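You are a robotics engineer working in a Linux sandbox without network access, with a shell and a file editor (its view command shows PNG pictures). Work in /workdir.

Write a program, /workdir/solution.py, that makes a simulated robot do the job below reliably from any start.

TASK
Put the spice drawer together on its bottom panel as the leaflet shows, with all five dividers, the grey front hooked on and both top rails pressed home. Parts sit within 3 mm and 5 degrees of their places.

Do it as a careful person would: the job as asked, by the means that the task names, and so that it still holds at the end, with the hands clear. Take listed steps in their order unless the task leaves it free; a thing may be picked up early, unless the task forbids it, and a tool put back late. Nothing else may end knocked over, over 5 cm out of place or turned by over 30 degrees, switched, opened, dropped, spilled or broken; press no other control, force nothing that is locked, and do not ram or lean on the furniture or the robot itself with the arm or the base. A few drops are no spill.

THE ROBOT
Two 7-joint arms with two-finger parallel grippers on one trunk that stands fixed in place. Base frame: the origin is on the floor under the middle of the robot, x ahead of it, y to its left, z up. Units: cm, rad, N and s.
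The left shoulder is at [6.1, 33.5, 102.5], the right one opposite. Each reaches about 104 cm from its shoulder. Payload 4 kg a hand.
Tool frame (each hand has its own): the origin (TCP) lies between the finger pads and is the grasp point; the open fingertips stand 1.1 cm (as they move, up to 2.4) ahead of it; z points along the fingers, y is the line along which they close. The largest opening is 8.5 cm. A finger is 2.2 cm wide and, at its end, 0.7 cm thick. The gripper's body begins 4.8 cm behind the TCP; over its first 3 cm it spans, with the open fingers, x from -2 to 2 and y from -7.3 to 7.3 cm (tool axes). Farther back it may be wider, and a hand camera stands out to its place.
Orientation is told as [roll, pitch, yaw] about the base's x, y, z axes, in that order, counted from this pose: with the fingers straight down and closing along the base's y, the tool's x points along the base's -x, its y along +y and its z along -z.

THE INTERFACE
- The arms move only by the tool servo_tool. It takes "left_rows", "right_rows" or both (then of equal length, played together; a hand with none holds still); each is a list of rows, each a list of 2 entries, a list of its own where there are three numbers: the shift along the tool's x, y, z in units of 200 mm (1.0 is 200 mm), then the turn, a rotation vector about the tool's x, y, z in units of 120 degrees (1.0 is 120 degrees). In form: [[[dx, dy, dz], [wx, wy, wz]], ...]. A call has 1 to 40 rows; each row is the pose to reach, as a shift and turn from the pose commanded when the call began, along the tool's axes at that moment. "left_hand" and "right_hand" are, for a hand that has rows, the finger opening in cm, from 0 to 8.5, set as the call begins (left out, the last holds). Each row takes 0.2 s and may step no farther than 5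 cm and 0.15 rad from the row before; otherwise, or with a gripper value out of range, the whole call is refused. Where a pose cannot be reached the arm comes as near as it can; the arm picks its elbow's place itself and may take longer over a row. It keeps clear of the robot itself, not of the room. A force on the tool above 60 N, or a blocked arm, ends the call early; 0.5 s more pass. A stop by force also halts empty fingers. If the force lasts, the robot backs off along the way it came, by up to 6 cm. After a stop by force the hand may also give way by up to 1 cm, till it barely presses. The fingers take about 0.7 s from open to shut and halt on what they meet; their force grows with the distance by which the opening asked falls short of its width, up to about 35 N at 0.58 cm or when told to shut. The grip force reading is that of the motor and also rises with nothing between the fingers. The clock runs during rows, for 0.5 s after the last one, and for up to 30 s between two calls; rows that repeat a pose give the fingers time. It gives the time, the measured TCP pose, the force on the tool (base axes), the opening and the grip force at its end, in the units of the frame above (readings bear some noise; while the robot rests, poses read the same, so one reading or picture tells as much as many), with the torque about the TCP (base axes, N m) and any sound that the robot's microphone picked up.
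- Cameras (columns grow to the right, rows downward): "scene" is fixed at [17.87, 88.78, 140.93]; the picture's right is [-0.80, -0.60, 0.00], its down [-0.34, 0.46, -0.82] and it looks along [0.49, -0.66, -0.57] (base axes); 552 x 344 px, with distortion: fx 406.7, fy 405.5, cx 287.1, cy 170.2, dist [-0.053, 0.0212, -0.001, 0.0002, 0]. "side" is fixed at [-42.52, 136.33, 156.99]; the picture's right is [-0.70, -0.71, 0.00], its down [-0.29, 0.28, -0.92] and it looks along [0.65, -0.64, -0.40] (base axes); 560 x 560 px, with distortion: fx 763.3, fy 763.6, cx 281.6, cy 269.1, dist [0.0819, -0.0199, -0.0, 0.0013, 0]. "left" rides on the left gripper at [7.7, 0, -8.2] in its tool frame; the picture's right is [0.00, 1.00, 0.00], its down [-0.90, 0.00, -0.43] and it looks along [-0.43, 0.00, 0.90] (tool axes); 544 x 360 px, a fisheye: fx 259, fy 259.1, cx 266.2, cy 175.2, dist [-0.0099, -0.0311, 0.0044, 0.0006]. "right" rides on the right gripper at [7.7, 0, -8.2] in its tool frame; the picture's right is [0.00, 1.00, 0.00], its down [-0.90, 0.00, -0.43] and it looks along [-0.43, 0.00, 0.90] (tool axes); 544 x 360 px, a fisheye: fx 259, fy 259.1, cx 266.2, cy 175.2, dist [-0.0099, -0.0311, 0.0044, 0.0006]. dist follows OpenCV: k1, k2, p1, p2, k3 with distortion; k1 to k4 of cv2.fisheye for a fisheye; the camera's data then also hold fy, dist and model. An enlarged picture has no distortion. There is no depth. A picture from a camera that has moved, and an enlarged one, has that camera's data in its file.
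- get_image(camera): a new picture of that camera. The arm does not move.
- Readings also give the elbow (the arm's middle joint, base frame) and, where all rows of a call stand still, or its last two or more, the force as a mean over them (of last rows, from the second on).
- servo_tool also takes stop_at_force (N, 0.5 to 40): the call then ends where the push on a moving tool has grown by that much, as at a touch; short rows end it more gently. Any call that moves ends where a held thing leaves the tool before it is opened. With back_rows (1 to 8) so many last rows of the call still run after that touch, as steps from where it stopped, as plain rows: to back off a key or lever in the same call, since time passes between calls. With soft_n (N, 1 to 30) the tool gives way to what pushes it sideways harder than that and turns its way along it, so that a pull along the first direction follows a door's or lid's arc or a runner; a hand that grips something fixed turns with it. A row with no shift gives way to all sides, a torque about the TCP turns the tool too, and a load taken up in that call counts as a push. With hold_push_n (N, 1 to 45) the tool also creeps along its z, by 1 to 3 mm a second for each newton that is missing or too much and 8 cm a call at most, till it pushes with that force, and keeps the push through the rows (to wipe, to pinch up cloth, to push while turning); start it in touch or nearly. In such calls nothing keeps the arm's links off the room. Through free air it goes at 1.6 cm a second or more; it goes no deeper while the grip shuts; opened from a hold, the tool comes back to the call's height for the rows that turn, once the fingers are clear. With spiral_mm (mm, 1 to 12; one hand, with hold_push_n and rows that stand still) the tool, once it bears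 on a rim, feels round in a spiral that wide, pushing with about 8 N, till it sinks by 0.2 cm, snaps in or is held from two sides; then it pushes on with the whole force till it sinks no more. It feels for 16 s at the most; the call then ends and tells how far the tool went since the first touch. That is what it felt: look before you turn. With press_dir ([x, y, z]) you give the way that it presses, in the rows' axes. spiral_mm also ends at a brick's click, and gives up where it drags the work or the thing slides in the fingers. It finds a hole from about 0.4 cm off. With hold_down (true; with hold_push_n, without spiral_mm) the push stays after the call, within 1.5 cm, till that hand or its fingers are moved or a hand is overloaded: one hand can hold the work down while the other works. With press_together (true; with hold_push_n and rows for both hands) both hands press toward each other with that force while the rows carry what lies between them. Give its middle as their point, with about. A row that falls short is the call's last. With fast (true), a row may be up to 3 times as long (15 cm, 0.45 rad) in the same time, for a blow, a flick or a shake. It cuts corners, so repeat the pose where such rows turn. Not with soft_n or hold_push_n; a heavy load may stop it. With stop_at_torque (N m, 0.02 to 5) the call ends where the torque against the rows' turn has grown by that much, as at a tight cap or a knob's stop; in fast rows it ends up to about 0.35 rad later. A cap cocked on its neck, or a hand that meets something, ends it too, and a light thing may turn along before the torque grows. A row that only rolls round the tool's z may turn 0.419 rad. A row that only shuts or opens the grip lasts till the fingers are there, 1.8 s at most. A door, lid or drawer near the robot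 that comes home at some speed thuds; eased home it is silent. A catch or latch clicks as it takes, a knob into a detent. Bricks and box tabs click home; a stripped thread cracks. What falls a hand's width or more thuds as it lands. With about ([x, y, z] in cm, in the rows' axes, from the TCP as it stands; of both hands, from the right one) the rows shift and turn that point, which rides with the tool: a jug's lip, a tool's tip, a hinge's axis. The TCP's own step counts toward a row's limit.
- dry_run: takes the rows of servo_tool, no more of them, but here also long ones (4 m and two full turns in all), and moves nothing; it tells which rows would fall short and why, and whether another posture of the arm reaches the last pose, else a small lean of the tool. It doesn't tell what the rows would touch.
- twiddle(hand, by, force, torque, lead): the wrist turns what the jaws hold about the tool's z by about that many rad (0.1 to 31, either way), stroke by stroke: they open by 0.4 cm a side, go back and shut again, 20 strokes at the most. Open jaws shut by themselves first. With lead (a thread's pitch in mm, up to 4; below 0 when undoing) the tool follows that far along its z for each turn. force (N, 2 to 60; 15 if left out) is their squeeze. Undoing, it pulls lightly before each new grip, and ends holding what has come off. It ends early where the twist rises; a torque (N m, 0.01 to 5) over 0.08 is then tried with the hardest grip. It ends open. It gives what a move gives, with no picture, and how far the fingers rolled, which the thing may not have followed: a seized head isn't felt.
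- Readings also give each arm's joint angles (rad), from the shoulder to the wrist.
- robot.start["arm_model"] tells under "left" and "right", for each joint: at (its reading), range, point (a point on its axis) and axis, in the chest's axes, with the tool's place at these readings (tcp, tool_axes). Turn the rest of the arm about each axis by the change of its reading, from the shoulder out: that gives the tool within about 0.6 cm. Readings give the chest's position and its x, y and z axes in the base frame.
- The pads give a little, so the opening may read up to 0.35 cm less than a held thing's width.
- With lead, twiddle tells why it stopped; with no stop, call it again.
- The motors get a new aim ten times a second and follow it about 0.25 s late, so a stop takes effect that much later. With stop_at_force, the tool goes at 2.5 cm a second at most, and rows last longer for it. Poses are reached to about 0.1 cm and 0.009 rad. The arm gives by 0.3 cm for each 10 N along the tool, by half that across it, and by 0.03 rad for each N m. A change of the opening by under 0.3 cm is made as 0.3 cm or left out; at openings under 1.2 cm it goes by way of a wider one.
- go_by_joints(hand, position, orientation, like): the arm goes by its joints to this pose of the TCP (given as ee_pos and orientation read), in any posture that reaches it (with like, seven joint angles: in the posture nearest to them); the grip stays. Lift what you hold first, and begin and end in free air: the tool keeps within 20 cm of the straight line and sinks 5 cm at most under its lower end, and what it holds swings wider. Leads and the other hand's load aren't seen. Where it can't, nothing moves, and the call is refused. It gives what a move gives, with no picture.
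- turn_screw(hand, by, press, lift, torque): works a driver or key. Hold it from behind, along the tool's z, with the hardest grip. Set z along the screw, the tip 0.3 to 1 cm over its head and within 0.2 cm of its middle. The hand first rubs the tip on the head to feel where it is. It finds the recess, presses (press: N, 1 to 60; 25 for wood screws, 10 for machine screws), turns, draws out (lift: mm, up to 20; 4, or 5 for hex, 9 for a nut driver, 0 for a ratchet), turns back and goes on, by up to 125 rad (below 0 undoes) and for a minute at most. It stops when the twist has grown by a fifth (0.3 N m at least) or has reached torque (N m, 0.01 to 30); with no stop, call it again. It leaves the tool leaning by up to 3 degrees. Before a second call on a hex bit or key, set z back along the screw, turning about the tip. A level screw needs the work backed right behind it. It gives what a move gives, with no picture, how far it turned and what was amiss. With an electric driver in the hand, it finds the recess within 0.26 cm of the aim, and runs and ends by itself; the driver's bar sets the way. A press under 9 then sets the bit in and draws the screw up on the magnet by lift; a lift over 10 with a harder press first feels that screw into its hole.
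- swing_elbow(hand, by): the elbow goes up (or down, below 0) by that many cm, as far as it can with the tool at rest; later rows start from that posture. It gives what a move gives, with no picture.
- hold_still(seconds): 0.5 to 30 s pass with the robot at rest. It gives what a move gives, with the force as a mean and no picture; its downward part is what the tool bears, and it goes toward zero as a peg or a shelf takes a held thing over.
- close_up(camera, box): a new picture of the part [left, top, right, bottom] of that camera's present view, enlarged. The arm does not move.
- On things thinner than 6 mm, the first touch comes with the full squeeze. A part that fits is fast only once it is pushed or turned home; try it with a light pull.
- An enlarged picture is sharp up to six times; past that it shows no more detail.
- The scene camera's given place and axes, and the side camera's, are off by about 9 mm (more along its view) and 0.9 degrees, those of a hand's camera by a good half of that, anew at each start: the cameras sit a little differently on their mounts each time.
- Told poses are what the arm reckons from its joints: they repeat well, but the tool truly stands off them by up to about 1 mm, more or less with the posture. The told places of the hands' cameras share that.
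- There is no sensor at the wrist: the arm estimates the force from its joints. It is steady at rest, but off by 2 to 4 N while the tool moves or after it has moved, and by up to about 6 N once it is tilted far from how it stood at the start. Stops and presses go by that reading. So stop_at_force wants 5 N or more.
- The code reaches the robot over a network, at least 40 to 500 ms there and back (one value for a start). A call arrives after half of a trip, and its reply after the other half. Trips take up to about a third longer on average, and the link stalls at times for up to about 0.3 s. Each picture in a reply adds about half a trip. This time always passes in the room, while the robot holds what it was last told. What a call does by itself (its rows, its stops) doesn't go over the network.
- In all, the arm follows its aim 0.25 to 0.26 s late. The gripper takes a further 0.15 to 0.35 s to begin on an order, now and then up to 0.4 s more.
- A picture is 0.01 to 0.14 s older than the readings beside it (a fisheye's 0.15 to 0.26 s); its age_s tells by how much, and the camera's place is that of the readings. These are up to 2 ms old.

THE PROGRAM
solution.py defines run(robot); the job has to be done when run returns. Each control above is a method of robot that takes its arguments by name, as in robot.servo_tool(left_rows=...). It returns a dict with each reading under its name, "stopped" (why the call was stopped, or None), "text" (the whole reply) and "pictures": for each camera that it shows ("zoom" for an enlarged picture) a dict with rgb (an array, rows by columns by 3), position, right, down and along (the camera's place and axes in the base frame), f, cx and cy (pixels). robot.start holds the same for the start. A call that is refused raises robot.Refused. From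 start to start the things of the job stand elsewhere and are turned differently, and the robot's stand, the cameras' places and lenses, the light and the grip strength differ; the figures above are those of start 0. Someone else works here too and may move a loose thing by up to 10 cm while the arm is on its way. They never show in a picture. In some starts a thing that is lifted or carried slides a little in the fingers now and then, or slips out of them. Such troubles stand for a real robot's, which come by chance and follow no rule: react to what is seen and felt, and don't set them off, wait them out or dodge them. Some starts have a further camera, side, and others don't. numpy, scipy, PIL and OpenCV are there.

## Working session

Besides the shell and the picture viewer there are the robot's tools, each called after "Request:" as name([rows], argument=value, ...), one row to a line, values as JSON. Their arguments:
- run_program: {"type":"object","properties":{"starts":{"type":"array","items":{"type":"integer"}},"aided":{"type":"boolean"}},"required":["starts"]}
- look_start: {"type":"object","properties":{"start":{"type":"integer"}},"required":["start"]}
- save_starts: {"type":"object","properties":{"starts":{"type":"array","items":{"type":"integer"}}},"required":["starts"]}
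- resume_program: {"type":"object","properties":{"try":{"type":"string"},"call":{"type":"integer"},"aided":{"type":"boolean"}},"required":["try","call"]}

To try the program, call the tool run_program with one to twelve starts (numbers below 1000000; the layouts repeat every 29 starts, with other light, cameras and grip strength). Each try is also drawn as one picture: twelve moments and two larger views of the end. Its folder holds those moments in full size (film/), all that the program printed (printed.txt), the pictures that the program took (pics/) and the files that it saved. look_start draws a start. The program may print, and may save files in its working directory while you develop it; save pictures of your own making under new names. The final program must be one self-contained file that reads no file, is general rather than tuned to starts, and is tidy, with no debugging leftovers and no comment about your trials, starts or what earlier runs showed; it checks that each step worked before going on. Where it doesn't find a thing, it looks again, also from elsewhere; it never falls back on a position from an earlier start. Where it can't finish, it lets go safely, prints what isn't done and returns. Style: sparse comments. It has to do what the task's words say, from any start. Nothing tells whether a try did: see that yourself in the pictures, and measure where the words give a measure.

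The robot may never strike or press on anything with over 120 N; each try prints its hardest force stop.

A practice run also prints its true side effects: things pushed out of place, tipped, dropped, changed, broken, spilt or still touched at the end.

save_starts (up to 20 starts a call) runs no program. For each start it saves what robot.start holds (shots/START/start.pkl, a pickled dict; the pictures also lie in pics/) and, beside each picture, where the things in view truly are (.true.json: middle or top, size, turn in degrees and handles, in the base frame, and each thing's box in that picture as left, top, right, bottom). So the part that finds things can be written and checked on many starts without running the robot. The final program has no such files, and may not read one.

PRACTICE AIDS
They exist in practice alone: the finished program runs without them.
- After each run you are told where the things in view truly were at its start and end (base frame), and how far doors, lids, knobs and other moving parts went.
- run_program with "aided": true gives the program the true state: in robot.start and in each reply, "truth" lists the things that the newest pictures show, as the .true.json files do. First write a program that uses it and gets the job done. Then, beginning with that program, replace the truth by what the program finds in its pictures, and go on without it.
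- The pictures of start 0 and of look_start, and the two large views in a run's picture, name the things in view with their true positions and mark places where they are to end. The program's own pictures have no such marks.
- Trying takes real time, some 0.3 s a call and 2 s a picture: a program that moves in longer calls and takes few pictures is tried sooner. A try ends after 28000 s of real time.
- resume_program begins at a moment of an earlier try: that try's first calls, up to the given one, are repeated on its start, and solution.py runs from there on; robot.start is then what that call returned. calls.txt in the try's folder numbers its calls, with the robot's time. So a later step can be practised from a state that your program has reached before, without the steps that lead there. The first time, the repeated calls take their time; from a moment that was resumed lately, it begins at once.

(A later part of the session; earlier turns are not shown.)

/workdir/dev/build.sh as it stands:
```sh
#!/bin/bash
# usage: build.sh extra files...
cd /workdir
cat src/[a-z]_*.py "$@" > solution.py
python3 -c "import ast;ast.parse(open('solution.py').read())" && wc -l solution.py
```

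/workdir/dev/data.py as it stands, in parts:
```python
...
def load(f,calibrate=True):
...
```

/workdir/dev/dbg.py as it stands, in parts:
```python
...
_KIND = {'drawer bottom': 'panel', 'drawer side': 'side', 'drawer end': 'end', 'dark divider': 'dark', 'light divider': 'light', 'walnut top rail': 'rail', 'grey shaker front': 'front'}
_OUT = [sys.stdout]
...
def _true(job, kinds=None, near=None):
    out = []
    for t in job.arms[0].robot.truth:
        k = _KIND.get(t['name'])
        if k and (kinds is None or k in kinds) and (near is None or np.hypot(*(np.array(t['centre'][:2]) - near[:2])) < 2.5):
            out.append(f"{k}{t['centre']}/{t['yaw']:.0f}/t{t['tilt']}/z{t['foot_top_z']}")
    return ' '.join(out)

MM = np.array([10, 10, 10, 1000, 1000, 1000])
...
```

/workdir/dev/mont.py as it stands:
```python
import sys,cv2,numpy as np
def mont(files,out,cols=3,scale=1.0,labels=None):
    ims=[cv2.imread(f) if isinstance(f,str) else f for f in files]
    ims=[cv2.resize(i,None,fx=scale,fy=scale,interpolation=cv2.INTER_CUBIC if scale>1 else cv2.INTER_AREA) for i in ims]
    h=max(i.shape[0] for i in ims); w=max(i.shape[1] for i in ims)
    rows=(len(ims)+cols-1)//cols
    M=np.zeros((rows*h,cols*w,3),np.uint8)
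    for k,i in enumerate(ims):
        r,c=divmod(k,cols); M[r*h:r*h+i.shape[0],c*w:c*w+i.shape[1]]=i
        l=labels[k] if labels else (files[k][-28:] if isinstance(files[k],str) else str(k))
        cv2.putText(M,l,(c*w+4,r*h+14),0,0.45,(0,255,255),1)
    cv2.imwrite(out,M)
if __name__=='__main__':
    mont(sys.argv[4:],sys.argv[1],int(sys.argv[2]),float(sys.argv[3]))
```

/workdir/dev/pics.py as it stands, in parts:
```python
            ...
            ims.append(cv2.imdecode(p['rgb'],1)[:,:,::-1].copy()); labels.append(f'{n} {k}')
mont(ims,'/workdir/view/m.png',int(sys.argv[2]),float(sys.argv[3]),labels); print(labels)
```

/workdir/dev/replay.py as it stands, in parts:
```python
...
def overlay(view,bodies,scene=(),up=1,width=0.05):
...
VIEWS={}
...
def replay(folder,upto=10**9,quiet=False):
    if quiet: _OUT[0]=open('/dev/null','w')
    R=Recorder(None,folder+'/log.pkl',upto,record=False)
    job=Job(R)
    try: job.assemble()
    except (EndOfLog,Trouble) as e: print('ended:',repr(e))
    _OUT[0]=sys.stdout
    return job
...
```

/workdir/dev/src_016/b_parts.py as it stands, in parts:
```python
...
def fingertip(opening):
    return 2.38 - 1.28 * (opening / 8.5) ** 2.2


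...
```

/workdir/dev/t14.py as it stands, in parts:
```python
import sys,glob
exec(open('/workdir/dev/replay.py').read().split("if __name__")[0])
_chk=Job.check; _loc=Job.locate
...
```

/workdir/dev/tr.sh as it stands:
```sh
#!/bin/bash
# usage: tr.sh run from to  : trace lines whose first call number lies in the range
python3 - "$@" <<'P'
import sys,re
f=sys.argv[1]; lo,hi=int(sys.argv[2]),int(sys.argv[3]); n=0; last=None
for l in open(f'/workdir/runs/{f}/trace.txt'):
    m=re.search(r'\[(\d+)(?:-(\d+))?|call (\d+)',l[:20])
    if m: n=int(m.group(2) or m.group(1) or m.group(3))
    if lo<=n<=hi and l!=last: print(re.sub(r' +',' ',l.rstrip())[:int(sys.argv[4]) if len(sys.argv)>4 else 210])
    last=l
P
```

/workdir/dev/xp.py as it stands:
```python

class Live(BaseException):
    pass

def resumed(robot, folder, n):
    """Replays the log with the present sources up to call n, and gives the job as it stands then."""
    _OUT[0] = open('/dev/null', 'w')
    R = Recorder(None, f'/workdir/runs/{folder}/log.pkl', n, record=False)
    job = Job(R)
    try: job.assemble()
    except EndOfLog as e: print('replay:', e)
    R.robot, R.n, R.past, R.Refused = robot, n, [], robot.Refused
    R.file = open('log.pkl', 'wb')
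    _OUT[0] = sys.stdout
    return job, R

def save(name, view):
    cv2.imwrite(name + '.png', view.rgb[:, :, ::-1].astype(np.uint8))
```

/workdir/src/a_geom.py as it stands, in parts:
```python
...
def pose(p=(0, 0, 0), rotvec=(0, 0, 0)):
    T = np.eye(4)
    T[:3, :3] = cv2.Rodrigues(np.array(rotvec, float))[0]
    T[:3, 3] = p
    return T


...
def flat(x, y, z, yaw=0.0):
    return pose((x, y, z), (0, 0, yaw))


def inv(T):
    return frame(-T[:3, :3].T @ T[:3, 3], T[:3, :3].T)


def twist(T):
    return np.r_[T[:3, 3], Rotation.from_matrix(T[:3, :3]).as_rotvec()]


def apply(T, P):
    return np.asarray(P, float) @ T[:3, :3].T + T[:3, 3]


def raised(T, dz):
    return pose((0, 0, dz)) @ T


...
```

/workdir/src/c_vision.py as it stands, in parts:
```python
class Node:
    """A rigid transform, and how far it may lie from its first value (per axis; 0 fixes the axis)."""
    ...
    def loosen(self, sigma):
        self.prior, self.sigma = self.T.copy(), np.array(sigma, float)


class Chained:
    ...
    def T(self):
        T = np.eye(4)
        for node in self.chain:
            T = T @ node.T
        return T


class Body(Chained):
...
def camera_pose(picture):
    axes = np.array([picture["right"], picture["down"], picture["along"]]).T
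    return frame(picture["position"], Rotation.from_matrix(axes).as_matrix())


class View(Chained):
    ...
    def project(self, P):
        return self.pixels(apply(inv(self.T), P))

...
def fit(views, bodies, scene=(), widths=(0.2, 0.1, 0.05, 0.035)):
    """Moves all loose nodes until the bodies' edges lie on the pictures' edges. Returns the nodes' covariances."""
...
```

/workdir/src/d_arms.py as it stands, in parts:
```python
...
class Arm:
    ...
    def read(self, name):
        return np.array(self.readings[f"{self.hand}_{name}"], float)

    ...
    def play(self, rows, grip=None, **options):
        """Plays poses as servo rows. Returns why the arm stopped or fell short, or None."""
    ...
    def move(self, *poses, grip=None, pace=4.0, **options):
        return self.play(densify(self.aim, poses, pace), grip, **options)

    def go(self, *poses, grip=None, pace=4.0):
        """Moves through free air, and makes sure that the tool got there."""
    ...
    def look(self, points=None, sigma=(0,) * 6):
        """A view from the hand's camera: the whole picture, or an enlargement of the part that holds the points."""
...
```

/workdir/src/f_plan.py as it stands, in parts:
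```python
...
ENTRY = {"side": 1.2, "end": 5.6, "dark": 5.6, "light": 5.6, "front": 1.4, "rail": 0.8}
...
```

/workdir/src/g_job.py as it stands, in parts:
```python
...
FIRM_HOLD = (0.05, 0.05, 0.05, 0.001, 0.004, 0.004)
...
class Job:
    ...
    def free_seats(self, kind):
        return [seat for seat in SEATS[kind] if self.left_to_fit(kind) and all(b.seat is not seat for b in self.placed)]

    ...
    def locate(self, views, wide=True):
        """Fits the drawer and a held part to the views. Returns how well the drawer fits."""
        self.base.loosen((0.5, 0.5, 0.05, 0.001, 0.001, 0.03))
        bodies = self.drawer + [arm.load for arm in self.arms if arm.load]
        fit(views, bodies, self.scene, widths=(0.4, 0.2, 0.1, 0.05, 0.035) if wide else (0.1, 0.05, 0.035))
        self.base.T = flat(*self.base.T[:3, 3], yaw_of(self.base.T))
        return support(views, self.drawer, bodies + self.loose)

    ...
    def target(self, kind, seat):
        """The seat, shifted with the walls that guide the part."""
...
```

```bash
cd /workdir; cat > dev/t15.py <<'E'
import sys
a=sys.argv[1:]; sys.argv=['x']
exec(open('/workdir/dev/replay.py').read())
job=replay('/workdir/runs/'+a[0],int(a[1]),quiet=True)
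arm=[x for x in job.arms if x.load][0]
v=VIEWS[int(a[1])]
print('mount',(twist(inv(arm.told_mount)@arm.mount.T)*MM).round(1))
G=inv(arm.hold); print('tool in part: y offset mm',G[1,3]*10,'tool y axis',G[:3,1]*1000)
print('camera in part',(inv(arm.load.T)@v.T)[:3,3])
for b in job.placed: print(b.kind,(twist(inv(b.seat)@b.chain[1].T)*MM).round(1))
s=v.project(apply(arm.load.T,[(np.sign(G[0,0])*arm.load.shape.hi[0],0,0)]))[0]
up=5; im=overlay(v,job.drawer+[arm.load],job.scene,up=up); raw=cv2.resize(v.rgb[:,:,::-1].astype(np.uint8),None,fx=up,fy=up,interpolation=cv2.INTER_CUBIC)
x,y=(s*up).astype(int)
c=lambda m:m[max(y-450,0):y+650,max(x-350,0):x+350]
raw=(255*(raw/255.)**0.6).astype(np.uint8)
cv2.imwrite('/workdir/view/m.png',np.hstack([c(raw),c(im)]))
E
python3 dev/t15.py 017_start107 225
```

```text
ended: EndOfLog('end of log')
mount [ 4.7  5.1 -5.2  6.7 -1.1 11.9]
tool in part: y offset mm -0.4907605833810731 tool y axis [ -4.399 999.982  -4.096]
camera in part [-1.1    0.473 16.492]
side [ 0.1 -0.3 -0.   0.  -0.  -0.5]
side [ 0.2 -0.2  0.   0.  -0.  -0.5]
end [-0.1 -0.  -0.   0.  -0.   0.2]
end [ 0.  0.  0. -0. -0.  0.]
dark [-0.1 -0.3  0.   0.  -0.   0.2]
```

View /workdir/view/m.png

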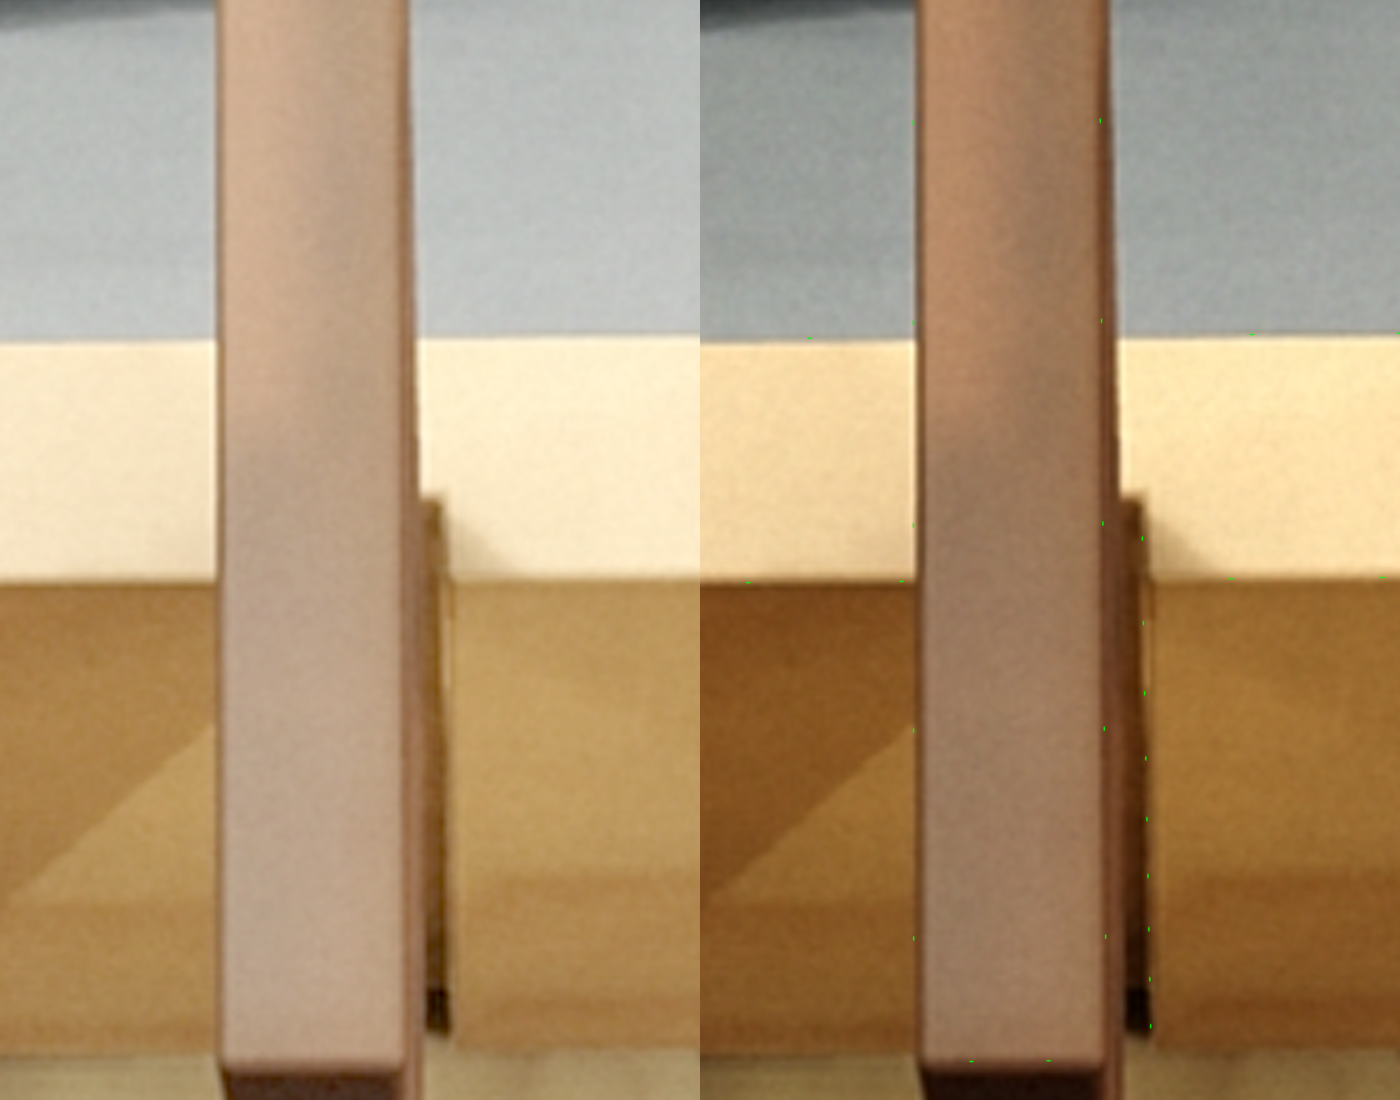

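```bash
cd /workdir; cat > dev/t16.py <<'E'
import sys
a=sys.argv[1:]; sys.argv=['x']
exec(open('/workdir/dev/replay.py').read())
out=sys.stdout
def ends(job,arm,seat):
    goal=job.target(arm.load.kind,seat); s=np.sign(inv(arm.hold)[0,0]); L=arm.load.shape.hi[0]
    P=apply(inv(goal)@arm.T@arm.hold,[(s*L,0,0),(-s*L,0,0)])
    return f"along {10*(s*P[:,0].mean()):5.1f} far {10*s*P[0,1]:5.1f} near {10*s*P[1,1]:5.1f} z {P[0,2]:.2f} {P[1,2]:.2f}"
_enter=Job.enter; _sight=Job.sight; _settle=Job.settle; _sink=Job.sink
S={}
def enter(self,arm,seat):
    S['seat']=seat if arm.load.kind in('dark','light') else None
    try: return _enter(self,arm,seat)
    finally: S['was']=S['seat']; S['seat']=None
def sight(self,arm,zoom=False,wide=False):
    _sight(self,arm,zoom,wide)
    if S.get('seat') is not None:
        R=arm.robot
        if zoom: S['pic']=ends(self,arm,S['seat'])
        else:
            t=[t for t in R.truth if _KIND.get(t['name'])==arm.load.kind and np.hypot(*(np.array(t['centre'][:2])-arm.load.T[:2,3]))<1.5 and t['centre'][2]>80]
            print(R.n,arm.hand[0],arm.load.kind[0],f"tilt {math.acos(-arm.T[2,2]):.2f}",'| set',S['set'][:31],'| down',ends(self,arm,S['seat']),'| true',*[np.round(np.array(x['foot_top_z'])-(75.2,80.2),1) for x in t],file=out)
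def settle(self,arm,goal):
    _settle(self,arm,goal)
    if S.get('seat') is not None: S['set']=ends(self,arm,S['seat'])
def sink(self,arm,goal):
    r=_sink(self,arm,goal)
    if S.pop('was',None) is not None: print('      sink',r,file=out)
    return r
Job.enter,Job.sight,Job.settle,Job.sink=enter,sight,settle,sink
for f in a:
    print(f,file=out); replay('/workdir/runs/'+f,quiet=True)
E
export OMP_NUM_THREADS=1; (timeout 560 python3 dev/t16.py 017_start107 017_start108 017_start100 > /tmp/a.txt 2>&1 &  timeout 560 python3 dev/t16.py 017_start114 017_start102 017_start113 > /tmp/b.txt 2>&1; wait); cat /tmp/a.txt /tmp/b.txt | sed 's/  */ /g'
```

```text
017_start107
202 l d tilt 0.56 | set along -0.1 far -0.1 near -0. | down along -0.5 far -0.4 near -0.8 z 5.17 5.11 | true [5. 5.2]
 sink True
232 l d tilt 0.56 | set along -0.1 far 0.3 near -0. | down along -0.0 far -0.1 near -0.6 z 5.38 5.30 | true [5.2 5.4]
 sink False
Trying again: the dark sticks above its seat.
302 l d tilt 0.71 | set along 0.1 far 0.0 near 0. | down along -0.1 far 0.1 near 0.2 z 5.38 5.23 | true [5.1 5.4]
 sink False
Trying again: the dark sticks above its seat.
375 l d tilt 0.85 | set along -0.1 far -0.4 near 0. | down along -0.4 far -0.8 near -0.3 z 5.38 5.31 | true [5.2 5.4]
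 sink False
Trying again: the dark sticks above its seat.
445 l d tilt 0.40 | set along -0.1 far 0.2 near -0. | down along -0.1 far 0.2 near -0.5 z 5.21 5.20 | true [5.1 5.2]
 sink True
488 l l tilt 0.54 | set along -0.2 far -0.7 near 0. | down along -0.3 far -0.0 near 1.6 z 5.25 5.40 | true [4.9 5.6]
 sink False
Trying again: the light sticks above its seat.
548 l l tilt 0.69 | set along 0.1 far -0.1 near -0. | down along -0.2 far -0.1 near -0.8 z 5.25 5.36 | true [5.2 5.3]
 sink True
587 l l tilt 0.54 | set along -0.5 far -0.3 near -0. | down along -0.9 far -0.4 near 0.2 z 4.36 4.54 | true [4.5 5.6]
 sink False
Trying again: the light sticks above its seat.
658 l l tilt 0.70 | set along -0.1 far 0.3 near 0. | down along 0.1 far -0.5 near -0.9 z 5.24 5.25 | true [4.9 5.1]
 sink True
701 l l tilt 0.55 | set along -0.0 far 0.4 near -0. | down along 0.4 far -0.3 near -0.7 z 5.15 5.14 | true [5.2 5.2]
 sink True
Trying again: the drawer is not where it was.
017_start108
159 l d tilt 0.56 | set along 0.0 far -0.3 near 0. | down along -0.2 far -0.4 near -0.1 z 5.35 5.25 | true [5.2 5.4]
 sink False
Trying again: the dark sticks above its seat.
231 l d tilt 0.69 | set along -0.1 far 0.2 near -0. | down along 0.3 far 0.0 near -1.0 z 5.35 5.50 | true [5.4 5.6]
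242 l d tilt 0.70 | set along -0.0 far 0.0 near 0. | down along 0.0 far -0.2 near -0.7 z 5.39 5.42 | true [5.4 5.6]
249 l d tilt 0.70 | set along -0.2 far -0.8 near -0. | down along -0.7 far 0.1 near 0.0 z 5.24 5.28 | true [5.3 5.4]
 sink True
280 l d tilt 0.55 | set along -0.3 far 0.0 near 0. | down along -0.4 far 0.1 near 0.1 z 5.14 5.19 | true [5.2 5.2]
 sink True
308 l l tilt 0.56 | set along -0.0 far -0.0 near -0. | down along -1.3 far -0.5 near -0.6 z 5.13 5.07 | true [5.1 5.2]
 sink True
359 l l tilt 0.55 | set along 0.2 far 0.2 near 0. | down along -0.0 far -0.3 near -0.3 z 5.16 5.22 | true [5.2 5.3]
 sink True
387 l l tilt 0.54 | set along -0.1 far 0.0 near 0. | down along -0.0 far -0.3 near -0.3 z 5.15 5.26 | true [5.2 5.3]
 sink True
017_start100
190 l d tilt 0.55 | set along 0.1 far -0.2 near -0. | down along -0.1 far -0.6 near -0.5 z 5.14 5.16 | true [5.2 5.2]
 sink True
222 l d tilt 0.55 | set along -0.0 far 0.0 near -0. | down along -0.5 far 0.1 near 0.4 z 5.19 5.20 | true [5.2 5.2]
 sink True
245 l l tilt 0.70 | set along -0.2 far -0.1 near -0. | down along 0.1 far -0.2 near -0.2 z 5.15 5.13 | true [5.2 5.2]
 sink True
279 l l tilt 0.55 | set along 0.2 far -0.2 near 0. | down along -0.5 far 0.0 near 0.2 z 5.02 5.04 | true [5. 5.]
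 sink True
Trying again: the light is not where it was.
313 l l tilt 0.55 | set along -0.1 far 0.0 near -0. | down along -0.0 far 0.2 near -0.1 z 5.27 5.28 | true [5.3 5.3]
 sink True
017_start114
160 l d tilt 0.56 | set along -0.2 far 0.3 near 0. | down along 1.0 far 0.6 near 0.5 z 5.25 5.21 | true [5.3 5.4]
 sink False
Trying again: the dark sticks above its seat.
231 l d tilt 0.70 | set along 0.1 far 0.2 near 0. | down along -0.2 far -0.2 near -0.5 z 5.21 5.19 | true [5.2 5.3]
 sink True
264 l d tilt 0.55 | set along -0.1 far 0.5 near 0. | down along -0.2 far 0.0 near -0.4 z 5.11 5.12 | true [5.2 5.2]
 sink True
298 l l tilt 0.55 | set along -0.3 far 0.2 near -0. | down along -1.1 far 1.2 near 0.3 z 5.21 5.36 | true [5.4 5.6]
 sink False
Trying again: the light sticks above its seat.
403 l l tilt 0.70 | set along -0.1 far -0.3 near 0. | down along 0.4 far 0.2 near 0.1 z 5.56 5.74 | true [5.6 5.6]
415 l l tilt 0.70 | set along 0.1 far 0.0 near 0. | down along -0.1 far 0.1 near 0.4 z 5.16 5.33 | true [5.4 5.6]
 sink False
Trying again: the light sticks above its seat.
493 l l tilt 0.85 | set along -0.3 far 0.0 near -0. | down along -0.3 far -0.3 near -0.1 z 5.16 5.20 | true [5.3 5.3]
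 sink True
525 l l tilt 0.55 | set along -0.2 far -0.3 near 0. | down along -0.1 far -0.5 near -0.5 z 5.15 5.13 | true [5.1 5.4]
 sink True
Trying again: the light is not where it was.
556 l l tilt 0.54 | set along 0.2 far -0.4 near 0. | down along -0.4 far 0.6 near 0.7 z 5.22 5.42 | true [5.4 5.6]
562 l l tilt 0.54 | set along 0.0 far -0.2 near -0. | down along -0.6 far -0.0 near 0.4 z 5.15 5.35 | true [5.3 5.6]
 sink False
Trying again: the light sticks above its seat.
632 l l tilt 0.69 | set along -0.8 far 0.1 near -0. | down along -0.7 far 0.0 near -0.6 z 5.15 5.34 | true [5.4 5.6]
 sink False
Trying again: the light sticks above its seat.
700 l l tilt 0.86 | set along 0.1 far -0.0 near -0. | down along -0.3 far -1.0 near -1.2 z 5.20 5.14 | true [5.1 5.4]
 sink True
Trying again: the fingers met something on their way to the rail.
017_start102
159 l d tilt 0.71 | set along 0.2 far -0.4 near 0. | down along -0.4 far -0.0 near 0.3 z 5.32 5.27 | true [5.3 5.4]
 sink False
Trying again: the dark sticks above its seat.
238 l d tilt 0.56 | set along 0.0 far -0.5 near 0. | down along 0.3 far -0.6 near 0.1 z 5.46 5.32 | true [5.3 5.5]
253 l d tilt 0.56 | set along -0.1 far 0.0 near -0. | down along 0.1 far -0.3 near -0.2 z 5.40 5.28 | true [5.3 5.4]
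268 l d tilt 0.56 | set along 0.2 far -1.1 near -0. | down along 0.6 far -1.7 near -0.6 z 5.57 5.45 | true [5.4 5.6]
285 l d tilt 0.56 | set along -0.1 far 0.9 near 0. | down along -0.4 far 0.8 near 0.0 z 5.32 5.18 | true [5.2 5.4]
 sink False
Trying again: the dark sticks above its seat.
365 l d tilt 0.85 | set along 0.2 far -0.1 near 0. | down along -0.4 far -0.3 near 0.1 z 5.24 5.26 | true [5.3 5.3]
 sink True
401 l d tilt 0.56 | set along -0.1 far 0.6 near -0. | down along -0.3 far 0.8 near -0.5 z 5.37 5.35 | true [5.4 5.4]
 sink True
431 l l tilt 0.71 | set along 0.0 far -0.0 near -0. | down along -0.4 far -0.0 near -0.1 z 5.18 5.12 | true [5.1 5.2]
 sink True
466 l l tilt 0.55 | set along -0.1 far -0.4 near 0. | down along -0.5 far -0.0 near 0.1 z 5.16 5.23 | true [5.2 5.2]
 sink True
499 l l tilt 0.56 | set along 0.2 far -0.3 near 0. | down along -0.1 far -0.4 near -0.1 z 5.19 5.16 | true [5.3 5.5]
 sink True
017_start113
166 l d tilt 0.54 | set along 0.1 far 0.2 near -0. | down along 0.1 far 0.1 near -0.4 z 5.18 5.24 | true [5.1 5.2]
 sink True
197 l d tilt 0.56 | set along 0.1 far 0.3 near -0. | down along 0.3 far 0.4 near -0.1 z 5.37 5.25 | true [5.2 5.4]
 sink False
Trying again: the dark sticks above its seat.
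271 l d tilt 0.70 | set along -0.2 far -0.2 near 0. | down along -0.4 far 0.4 near 0.6 z 5.16 5.24 | true [5.2 5.3]
 sink True
296 l l tilt 0.55 | set along 0.2 far -0.0 near -0. | down along 0.1 far -0.7 near -0.5 z 5.28 5.29 | true [5.2 5.3]
 sink True
323 l l tilt 0.55 | set along -0.1 far 0.2 near -0. | down along 0.2 far -0.1 near 0.0 z 5.15 5.21 | true [5.1 5.2]
 sink True
350 l l tilt 0.54 | set along -0.1 far 0.1 near 0. | down along 0.0 far -0.0 near -0.1 z 5.19 5.19 | true [5.1 5.2]
 sink True
Trying again: the fingers did not close on the rail.
```

```bash
cd /workdir; cat > dev/x6.py <<'E'

def pitch(job, arm, views):
    part, node = arm.load, arm.load.chain[1]
    tips = pose((0, 0, fingertip(arm.opening) - 0.4))
    hinge = Node(tips, (0, 0, 0, 0, 0.1, 0))
    ghost = Body(part.shape, [views[0].chain[0], hinge, Node(inv(tips) @ node.T)])
    fit(views, [ghost], job.scene, widths=(0.4, 0.2, 0.1, 0.05, 0.035))
    node.T = inv(views[0].chain[0].T) @ ghost.T
    node.loosen(FIRM_HOLD)
    return twist(inv(tips) @ hinge.T)[4]

def trial(job, arm, seat, along, far, near, wiggle):
    kind = arm.load.kind; entry = ENTRY[kind]; s = np.sign(inv(arm.hold)[0, 0]); L = arm.load.shape.hi[0]
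    arm.go(raised(job.target(kind, seat), entry + 0.3) @ inv(arm.hold), pace=1.5)
    views = [arm.look()]; arm.load.chain[0] = views[0].chain[0]; job.locate(views, False)
    nudge = flat(s * along / 10, s * (far + near) / 20, 0, (far - near) / 20 / L)
    job.settle(arm, raised(job.target(kind, seat), entry + 0.3) @ nudge)
    top = arm.aim
    if wiggle:
        rows = []
        for k in range(36):
            t = k / 35; r = wiggle / 10 * min(1, 0.5 + t) * (k < 34)
            rows.append(pose((r * math.cos(k * 1.1), r * math.sin(k * 1.1), -0.25 - 0.75 * t)) @ top)
        arm.play(rows + rows[-1:] * 2)
    else:
        arm.play([raised(top, -d) for d in (0.2, 0.4, 0.55, 0.7, 0.85, 1, 1, 1)])
    views = [arm.look()]; arm.load.chain[0] = views[0].chain[0]
    p = pitch(job, arm, views); b = job.base.T; job.locate(views, False)
    P = apply(inv(job.target(kind, seat)) @ arm.T @ arm.hold, [(s * L, 0, 0), (-s * L, 0, 0)])
    t = [t for t in arm.robot.truth if _KIND.get(t['name']) == kind and t['centre'][2] > 80]
    print(f"off {along},{far},{near} w{wiggle}: pitch {p*1000:.0f} along {10*s*P[:,0].mean():.1f} far {10*s*P[0,1]:.1f} near {10*s*P[1,1]:.1f} z {P[0,2]:.2f} {P[1,2]:.2f} true",
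          *[np.round(np.array(x['foot_top_z']) - (75.2, 80.2), 1) for x in t], 'drawer', (twist(inv(b) @ job.base.T) * MM)[[0, 1, 5]].round(1))
    arm.move(raised(arm.T, 1.2), pace=0.4)

def run(robot):
    job, R = resumed(robot, *WHERE)
    _OUT[0] = open('trace.txt', 'w')
    arm = [a for a in job.arms if a.load][0]
    kind = arm.load.kind
    seats = [s @ flat(0, 0, 0, t) for s in job.free_seats(kind) for t in (0, math.pi)]
    seat = min(seats, key=lambda s: np.abs(twist(inv(job.base.T @ s) @ arm.T @ arm.hold)[[0, 1, 5]]).sum())
    for t in TRIALS: trial(job, arm, seat, *t)
E
cat > /tmp/w.py <<'E'
WHERE=('017_start107',225)
TRIALS=[(-1,0,0,0),(-0.5,0,0,0),(-1,0.8,0,0),(-1,-0.8,0,0),(-1,0,0.8,0),(-1,0,-0.8,0),(0,0,0,1.2),(0,0,0,1.2),(0,0,0,0),(-2,0,0,0),(-1,1.5,0,0),(-1,-1.5,0,0),(0.5,0,0,1.2),(-1,1.5,0,1.2),(-1,0,-1.5,1.2),(1,0,0,1.2)]
E
dev/build.sh dev/dbg.py dev/xp.py dev/x6.py /tmp/w.py
```

```text
1516 solution.py
```

Request:
resume_program(try="017_start107", call=225, aided=true)

```text
start 107: the program ran to its end; ended at 665 s after 178 calls; force stops 0; side effects: dr long0 is still touched; picture: runs/019_start107/film.png
truly, at the start (base frame, cm): drawer bottom middle [58.9, 8.2, 75.2], turned -90.0 degrees; drawer side middle [58.5, 39.6, 78.0], turned -90.0 degrees; drawer end middle [58.5, 35.3, 77.6], turned 90.0 degrees; dark divider middle [58.9, -12.1, 77.3], turned -92.0 degrees; drawer side middle [58.5, 30.9, 78.0], turned 90.0 degrees; drawer end middle [58.5, 26.6, 77.6], turned -90.0 degrees; dark divider middle [58.7, -19.5, 77.3], turned -92.0 degrees; light divider middle [59.0, -8.4, 77.3], turned -92.0 degrees; light divider middle [58.8, -15.8, 77.3], turned -92.0 degrees; light divider middle [58.5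, -23.2, 77.3], turned -92.0 degrees; grey shaker front middle [58.1, 53.1, 78.4], turned -90.0 degrees; walnut top rail middle [53.4, -27.6, 74.6], turned -90.0 degrees; walnut top rail middle [69.5, -36.3, 74.6], turned 85.0 degrees; divider rack middle [58.8, -15.8, 75.1], turned -92.0 degrees; maple clamping caul middle [60.2, -73.3, 90.4], turned 89.0 degrees; board rack middle [58.5, 33.1, 75.1], turned -90.0 degrees
truly, at the end (base frame, cm): drawer bottom middle [58.5, 8.1, 75.2], turned -91.0 degrees; drawer side middle [58.6, 19.5, 78.4], turned -91.0 degrees; drawer end middle [47.6, 8.3, 78.0], turned -1.0 degrees; dark divider middle [59.5, 4.7, 83.3], turned -91.0 degrees; drawer side middle [58.4, -3.2, 78.4], turned 89.0 degrees; drawer end middle [69.4, 8.1, 78.0], turned 179.0 degrees; dark divider middle [58.5, 11.8, 77.7], turned -91.0 degrees; light divider middle [59.0, -8.4, 77.3], turned -92.0 degrees; light divider middle [58.8, -15.8, 77.3], turned -92.0 degrees; light divider middle [58.5, -23.2, 77.3], turned -92.0 degrees; grey shaker front middle [58.1, 53.1, 78.4], turned -90.0 degrees; walnut top rail middle [53.4, -27.6, 74.6], turned -90.0 degrees; walnut top rail middle [69.5, -36.3, 74.6], turned 85.0 degrees; divider rack middle [58.8, -15.8, 75.1], turned -92.0 degrees; drawer leaflet middle [87.0, 2.8, 87.3], turned -85.0 degrees; board rack middle [58.5, 33.2, 75.1], turned -90.0 degrees
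replay: end of log
off -1,0,0 w0: pitch -4 along -0.5 far -0.2 near -0.1 z 4.84 5.01 true [4.9 4.9] drawer [-0.1  0.2  0.6]
off -0.5,0,0 w0: pitch 37 along 0.8 far 0.2 near -0.3 z 5.49 4.60 true [4.5 5.5] drawer [ 0.2 -0.1 -0.4]
off -1,0.8,0 w0: pitch 1 along -0.7 far -0.2 near -0.3 z 4.88 4.81 true [4.8 4.9] drawer [-0.4 -0.1  1. ]
off -1,-0.8,0 w0: pitch -65 along -2.7 far -0.6 near -0.5 z 4.20 5.68 true [4.  4.3] drawer [ 0.2  0.1 -0.4]
off -1,0,0.8 w0: pitch 40 along -2.2 far 0.2 near -0.4 z 5.36 4.55 true [2.9 5.5] drawer [-0.5 -0.3  0.3]
off -1,0,-0.8 w0: pitch 31 along 1.1 far -0.0 near -0.2 z 5.39 4.61 true [2.9 5.6] drawer [ 0.9  0.2 -0.4]
off 0,0,0 w1.2: pitch 36 along 1.4 far 0.1 near 0.4 z 5.37 4.57 true [2.9 5.6] drawer [0.  0.2 0.9]
off 0,0,0 w1.2: pitch 34 along 1.4 far -0.1 near -0.0 z 5.37 4.59 true [2.9 5.6] drawer [0.1 0.2 0.4]
off 0,0,0 w0: pitch 37 along 0.1 far 0.3 near -0.6 z 5.47 4.56 true [2.9 5.7] drawer [-2.4 -0.1 -8.3]
off -2,0,0 w0: pitch 29 along -0.9 far -0.3 near 0.5 z 5.36 4.69 true [2.9 5.7] drawer [-0.3  0.   1.1]
off -1,1.5,0 w0: pitch 23 along 0.3 far 1.4 near -0.2 z 5.30 4.67 true [3.  5.7] drawer [ 0.1 -0.1 -0.4]
off -1,-1.5,0 w0: pitch 55 along 0.8 far -1.9 near 0.2 z 5.59 4.35 true [2.9 5.7] drawer [-0.2 -0.3 -0.3]
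off 0.5,0,0 w1.2: pitch 49 along 2.2 far -0.8 near -0.1 z 5.53 4.43 true [2.9 5.7] drawer [-0.1 -0.3 -0.4]
off -1,1.5,0 w1.2: pitch 93 along 2.6 far 1.4 near 0.3 z 5.97 3.96 true [3.  5.7] drawer [0.3 0.2 0.2]
off -1,0,-1.5 w1.2: pitch 75 along 2.4 far 0.6 near -1.2 z 5.76 4.13 true [3.  5.7] drawer [ 0.5  0.  -0.9]
off 1,0,0 w1.2: pitch 73 along 3.9 far -0.2 near -0.1 z 5.74 4.14 true [3.  5.7] drawer [-0.3  0.4 -0.2]
```

```bash
cd /workdir; python3 - <<'P'
import pickle,glob,numpy as np
for f in sorted(glob.glob('shots/*/start.pkl'),key=lambda s:int(s.split('/')[1]))[:29:2]:
    s=pickle.load(open(f,'rb')); p=s['pictures']['scene']
    print(f.split('/')[1],np.round(p['position']),np.round(p['along'],2),round(p['f']),np.shape(p['rgb']),'side' in s['pictures'])
P
cat > /tmp/w.py <<'E'

def run(robot):
    job, R = resumed(robot, '017_start107', 225)
    p = R.start['pictures']['scene']
    v = View(p, [Node(camera_pose(p))])
    uv = v.project(apply(job.base.T, list(itertools.product((-13, 13), (-13, 13), (3, 12)))))
    z = R.close_up(camera='scene', box=[int(x) for x in (*uv.min(0), *uv.max(0))])['pictures']['zoom']
    print(uv.min(0), uv.max(0), np.shape(z['rgb']), z['f'])
    save('s', View(z, []))
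    save('w', View(R.get_image(camera='scene')['pictures']['scene'], []))
E
dev/build.sh dev/dbg.py dev/xp.py /tmp/w.py
```

```text
0 [ 18.  89. 141.] [ 0.49 -0.66 -0.57] 407 (344, 552, 3) True
2 [ 10. 114. 160.] [ 0.36 -0.74 -0.57] 456 (344, 552, 3) True
4 [ 21.  86. 159.] [ 0.37 -0.57 -0.73] 343 (344, 552, 3) True
6 [ 33.  72. 159.] [ 0.38 -0.55 -0.74] 393 (344, 552, 3) True
8 [  4. -32. 163.] [ 0.48  0.4  -0.78] 456 (344, 552, 3) True
10 [120. -74. 178.] [-0.37  0.56 -0.74] 456 (344, 552, 3) True
12 [105. -43. 164.] [-0.33  0.43 -0.84] 333 (344, 552, 3) True
14 [ 38.  72. 165.] [ 0.23 -0.49 -0.84] 290 (344, 552, 3) True
16 [ 35. 136. 167.] [ 0.23 -0.75 -0.62] 456 (344, 552, 3) True
18 [ 11. 102. 198.] [ 0.36 -0.5  -0.79] 456 (344, 552, 3) True
20 [123. -18. 162.] [-0.59  0.21 -0.78] 392 (344, 552, 3) True
22 [ 19.  93. 147.] [ 0.39 -0.64 -0.66] 423 (344, 552, 3) True
24 [ 88. -65. 149.] [-0.24  0.63 -0.73] 348 (344, 552, 3) True
26 [  9. 108. 144.] [ 0.45 -0.66 -0.59] 402 (344, 552, 3) True
28 [ 16.  97. 146.] [ 0.51 -0.6  -0.62] 434 (344, 552, 3) True
1482 solution.py
```

Request:
resume_program(try="017_start107", call=225, aided=true)

```text
start 107: the program ran to its end; ended at 385 s after 2 calls; force stops 0; side effects: dr long0 is still touched; picture: runs/020_start107/film.png
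truly, at the start (base frame, cm): drawer bottom middle [58.9, 8.2, 75.2], turned -90.0 degrees; drawer side middle [58.5, 39.6, 78.0], turned -90.0 degrees; drawer end middle [58.5, 35.3, 77.6], turned 90.0 degrees; dark divider middle [58.9, -12.1, 77.3], turned -92.0 degrees; drawer side middle [58.5, 30.9, 78.0], turned 90.0 degrees; drawer end middle [58.5, 26.6, 77.6], turned -90.0 degrees; dark divider middle [58.7, -19.5, 77.3], turned -92.0 degrees; light divider middle [59.0, -8.4, 77.3], turned -92.0 degrees; light divider middle [58.8, -15.8, 77.3], turned -92.0 degrees; light divider middle [58.5, -23.2, 77.3], turned -92.0 degrees; grey shaker front middle [58.1, 53.1, 78.4], turned -90.0 degrees; walnut top rail middle [53.4, -27.6, 74.6], turned -90.0 degrees; walnut top rail middle [69.5, -36.3, 74.6], turned 85.0 degrees; divider rack middle [58.8, -15.8, 75.1], turned -92.0 degrees; maple clamping caul middle [60.2, -73.3, 90.4], turned 89.0 degrees; board rack middle [58.5, 33.1, 75.1], turned -90.0 degrees
truly, at the end (base frame, cm): drawer bottom middle [58.9, 8.1, 75.2], turned -90.0 degrees; drawer side middle [58.9, 19.5, 78.4], turned -90.0 degrees; drawer end middle [48.0, 8.2, 78.0], turned 0.0 degrees; dark divider middle [59.0, 4.6, 83.6], turned -90.0 degrees; drawer side middle [58.8, -3.2, 78.4], turned 90.0 degrees; drawer end middle [69.8, 8.1, 78.0], turned 180.0 degrees; dark divider middle [58.9, 11.7, 77.7], turned -90.0 degrees; light divider middle [59.0, -8.4, 77.3], turned -92.0 degrees; light divider middle [58.8, -15.8, 77.3], turned -92.0 degrees; light divider middle [58.5, -23.2, 77.3], turned -92.0 degrees; grey shaker front middle [58.1, 53.1, 78.4], turned -90.0 degrees; walnut top rail middle [53.4, -27.6, 74.6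], turned -90.0 degrees; walnut top rail middle [69.5, -36.3, 74.6], turned 85.0 degrees; divider rack middle [58.8, -15.8, 75.1], turned -92.0 degrees; drawer leaflet middle [87.0, 2.8, 87.3], turned -85.0 degrees; board rack middle [58.5, 33.2, 75.1], turned -90.0 degrees
replay: end of log
[261.146  83.249] [378.75  190.908] (347, 552, 3) 1059.1
```

```bash
cd /workdir; for s in 101 106 111; do echo == $s; grep -n -B3 -A3 "RAISED Slipped" runs/017_start$s/trace.txt | sed 's/  */ /g' | cut -c1-190 | head -24; done
```

```text
== 101
== 106
== 111
25- [27-27] plan(side) -> left side@[77.05 38.35 74.77]/-2.3 -> [71.82 4.6 75.16]/15.9 cost 0.1 G [-0.8 0. 5.6] tilt 0.70 
26- [29-29] confirm(side@[77.05 38.35 74.77]/-2.3, view) -> None side@[77.03 38.3 74.77]/-2.2 0.97 true side[77.0, 38.3, 78.0]/88/t0/z[74.8, 81.2]
27- [35-35] slide(left, (view)) -> 1.306 1.00 [76.96 38.21 75.6 ] true side[77.0, 38.3, 78.7]/88/t0/z[75.5, 82.0]
28: [27-35] take(left, side@[77.05 38.35 74.77]/-2.3, [-0.84 0. 5.6 ]/0.0) RAISED Slipped: the side slid in the fingers
29-[35 t=79] put_back(left) ...
30- [36-41] settle(left, [76.98 38.19 76.77]/-2.1) -> None [ 0.3 0.2 -0.6 0.1 1.8 0.1]
31- [41-42] sink(left, [76.98 38.19 74.77]/-2.1) -> True miss [ 1.2 -0.2 1.1 -1.5 -1.2 -1.2] F [ 0.9 -0.8 3.5] M [-0.04 0.03 0.03] w 1.27
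```

```bash
cd /workdir; dev/tr.sh 017_start106 198 275 190 | grep -v "locate\|view_of"
```

```text
 [198-198] slide(left, (view)) -> 0 0.98 [63.41 20.53 80.7 ] true dark[63.4, 20.6, 83.0]/-91/t0/z[80.5, 85.6]
 [197-198] sight(left) -> None hold [-0. -0.1 0.2 0. -0.6 0.4] base [ 0.4 -0.6 0.3 0. 0. 0.2]
 [184-198] enter(left, [-0. -3.6 1.2]/0.0) -> None miss [-0.1 -0.3 53.1 -3.4 -3.7 -1.6] F [-0.4 1.6 3.6] M [-0.3 0.22 0.05] w 0.59
 [200-200] slide(left, (view)) -> 1.125 0.96 [63.57 20.55 79.56] true dark[63.3, 20.6, 81.9]/-91/t7/z[78.2, 85.6]
 [204-204] slide(left, (view)) -> 0.515 0.93 [63.74 20.58 79.27] true dark[63.4, 20.6, 81.6]/-91/t9/z[77.4, 85.7]
 [208-208] slide(left, (view)) -> 1.034 0.95 [64.19 20.64 78.88] true dark[63.5, 20.7, 81.0]/-91/t12/z[76.3, 85.8]
 [212-212] slide(left, (view)) -> 0.000 0.86 [64.2 20.53 78.27] true dark[63.6, 20.6, 80.4]/-91/t16/z[75.2, 85.7]
 [215-215] slide(left, (view)) -> 0.494 0.93 [64.34 20.58 78.27] true dark[63.6, 20.6, 80.5]/-91/t16/z[75.2, 85.7]
 [218-218] slide(left, (view)) -> 0.000 0.89 [64.27 20.58 78.28] true dark[63.5, 20.6, 80.4]/-91/t16/z[75.2, 85.7]
 [221-221] slide(left, (view)) -> 0 0.91 [64.22 20.72 78.32] true dark[63.5, 20.7, 80.5]/-91/t16/z[75.2, 85.8]
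 [224-224] slide(left, (view)) -> 0 0.93 [64.24 20.5 78.28] true dark[63.5, 20.6, 80.5]/-91/t16/z[75.2, 85.7]
 [227-227] slide(left, (view)) -> 0 0.91 [64.5 20.49 78.3 ] true dark[63.8, 20.5, 80.5]/-91/t16/z[75.2, 85.8]
 [230-230] slide(left, (view)) -> 0.000 0.90 [64.19 20.62 78.26] true dark[63.4, 20.6, 80.4]/-91/t16/z[75.2, 85.7]
 [198-230] sink(left, [63.38 20.52 75.37]/-1.2) -> False miss [ 7.6 0.6 29. -0.5 -286.1 4.4] F [2.4 2.7 2.6] M [-0.39 0.36 -0.26] w 0.59
[230 t=332] put_back(left) ...
 [234-234] slide(left, (view)) -> 0 0.95 [71.94 2.37 77.81] true dark[71.9, 2.4, 80.1]/-87/t1/z[77.4, 82.8]
 [235-244] settle(left, [71.91 2.25 76.92]/2.8) -> None [ 0.2 0.2 -0.4 0.3 7. -0.1]
 [244-245] sink(left, [71.91 2.25 74.92]/2.8) -> True miss [ 1.3 -0.3 0.8 0.4 -4. 2. ] F [1.1 4.8 3.8] M [-0.62 -0.13 -0.03] w 0.59
 [230-248] recover(left, dark@[64.19 20.62 78.26]/-1.0, [-0. -3.6 1.2]/0.0) -> False
 cand side 0.94@64,36/179 0.91@63,13/-1 0.61@52,26/-92 0.61@52,23/-91 0.55@74,24/89 0.53@64,36/-1
 [248-250] find_drawer() -> None panel@[63.34 24.22 74.17]/-1.4 true panel[63.3, 24.2, 75.2]/-91/t0/z[74.0, 76.4]
[250 t=359] fit_next(dark) ...
 [250-250] plan(dark) -> left dark@[71.91 2.25 74.92]/2.8 -> [63.43 27.82 75.37]/-1.4 cost 0.1 G [-0.8 0. 5. ] tilt 0.70
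 [252-252] confirm(dark@[71.91 2.25 74.92]/2.8, view) -> None dark@[71.97 2.33 74.92]/2.9 0.99 true dark[72.0, 2.3, 77.3]/-87/t0/z[74.8, 79.8]
 [258-258] slide(left, (view)) -> 0 0.97 [72.02 2.34 77.45] true dark[72.0, 2.3, 79.8]/-87/t0/z[77.3, 82.3]
 [250-258] take(left, dark@[71.91 2.25 74.92]/2.8, [-0.84 0. 5. ]/0.0) -> None F [2.2 3. 0.7] M [-0.41 0.29 -0.42] w 0.59
 [260-260] slide(left, (view)) -> 0.250 0.96 [63.49 27.84 82.62] true dark[63.5, 27.8, 84.9]/-91/t1/z[82.3, 87.5]
 [259-260] sight(left) -> None hold [ 0. -0.1 -0.1 0. -0.3 1. ] base [-1.2 -1.5 -0.3 0. 0. -0.1]
 [262-262] slide(left, (view)) -> 0 0.97 [63.31 27.7 81.18] true dark[63.3, 27.7, 83.5]/-91/t0/z[80.9, 86.1]
 [261-263] sight(left) -> None hold [-0.1 -0.2 -0.1 -0. -1.2 -0.6] base [ 0.2 0.4 -0.4 0. 0. -0.3]
 [263-266] settle(left, [63.34 27.71 81.2 ]/-1.4) -> None [-0.2 0.2 -0.1 -0.6 -1.8 0. ]
 [268-268] slide(left, (view)) -> 0 0.97 [63.37 27.78 80.48] true dark[63.4, 27.8, 82.8]/-91/t0/z[80.2, 85.4]
 [267-268] sight(left) -> None hold [ 0. -0.1 -0.1 0. -0.2 1. ] base [0.7 0.8 0.4 0. 0. 0.1]
 [260-268] enter(left, [-0. 3.6 1.2]/0.0) -> None miss [-0.7 -0.5 51.3 -0.6 1.2 1.3] F [2.5 2.9 0. ] M [-0.5 0.4 -0.23] w 0.59
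 [268-269] sink(left, [63.4 27.79 75.34]/-1.4) -> True miss [-0.2 -0.5 0.5 -0.6 3.2 2.4] F [-0.1 2.5 4.9] M [-0.47 0.39 -0.17] w 0.59
 [269-270] push(left, 8) -> None F [-0.8 3. 6.6] M [-0.44 0.33 -0.19] w 0.59
 [273-275] check(left, dark@[63.37 27.78 80.48]/-1.3, [-0. 3.6 1.2]/0.0, False) -> True [ 0.1 -0. 0. 0. 0. 0.7] true dark[63.4, 27.8, 77.7]/-91/t0/z[75.2, 80.2] panel[63.3, 24.2, 75.2]/-91/t
[275 t=396] fit_next(dark) ...
 [275-275] plan(dark) -> left dark@[72.3 -5.1 74.95]/2.8 -> [63.3 20.63 75.3 ]/-1.4 cost 0.0 G [-0.7 0. 5. ] tilt 0.55
```

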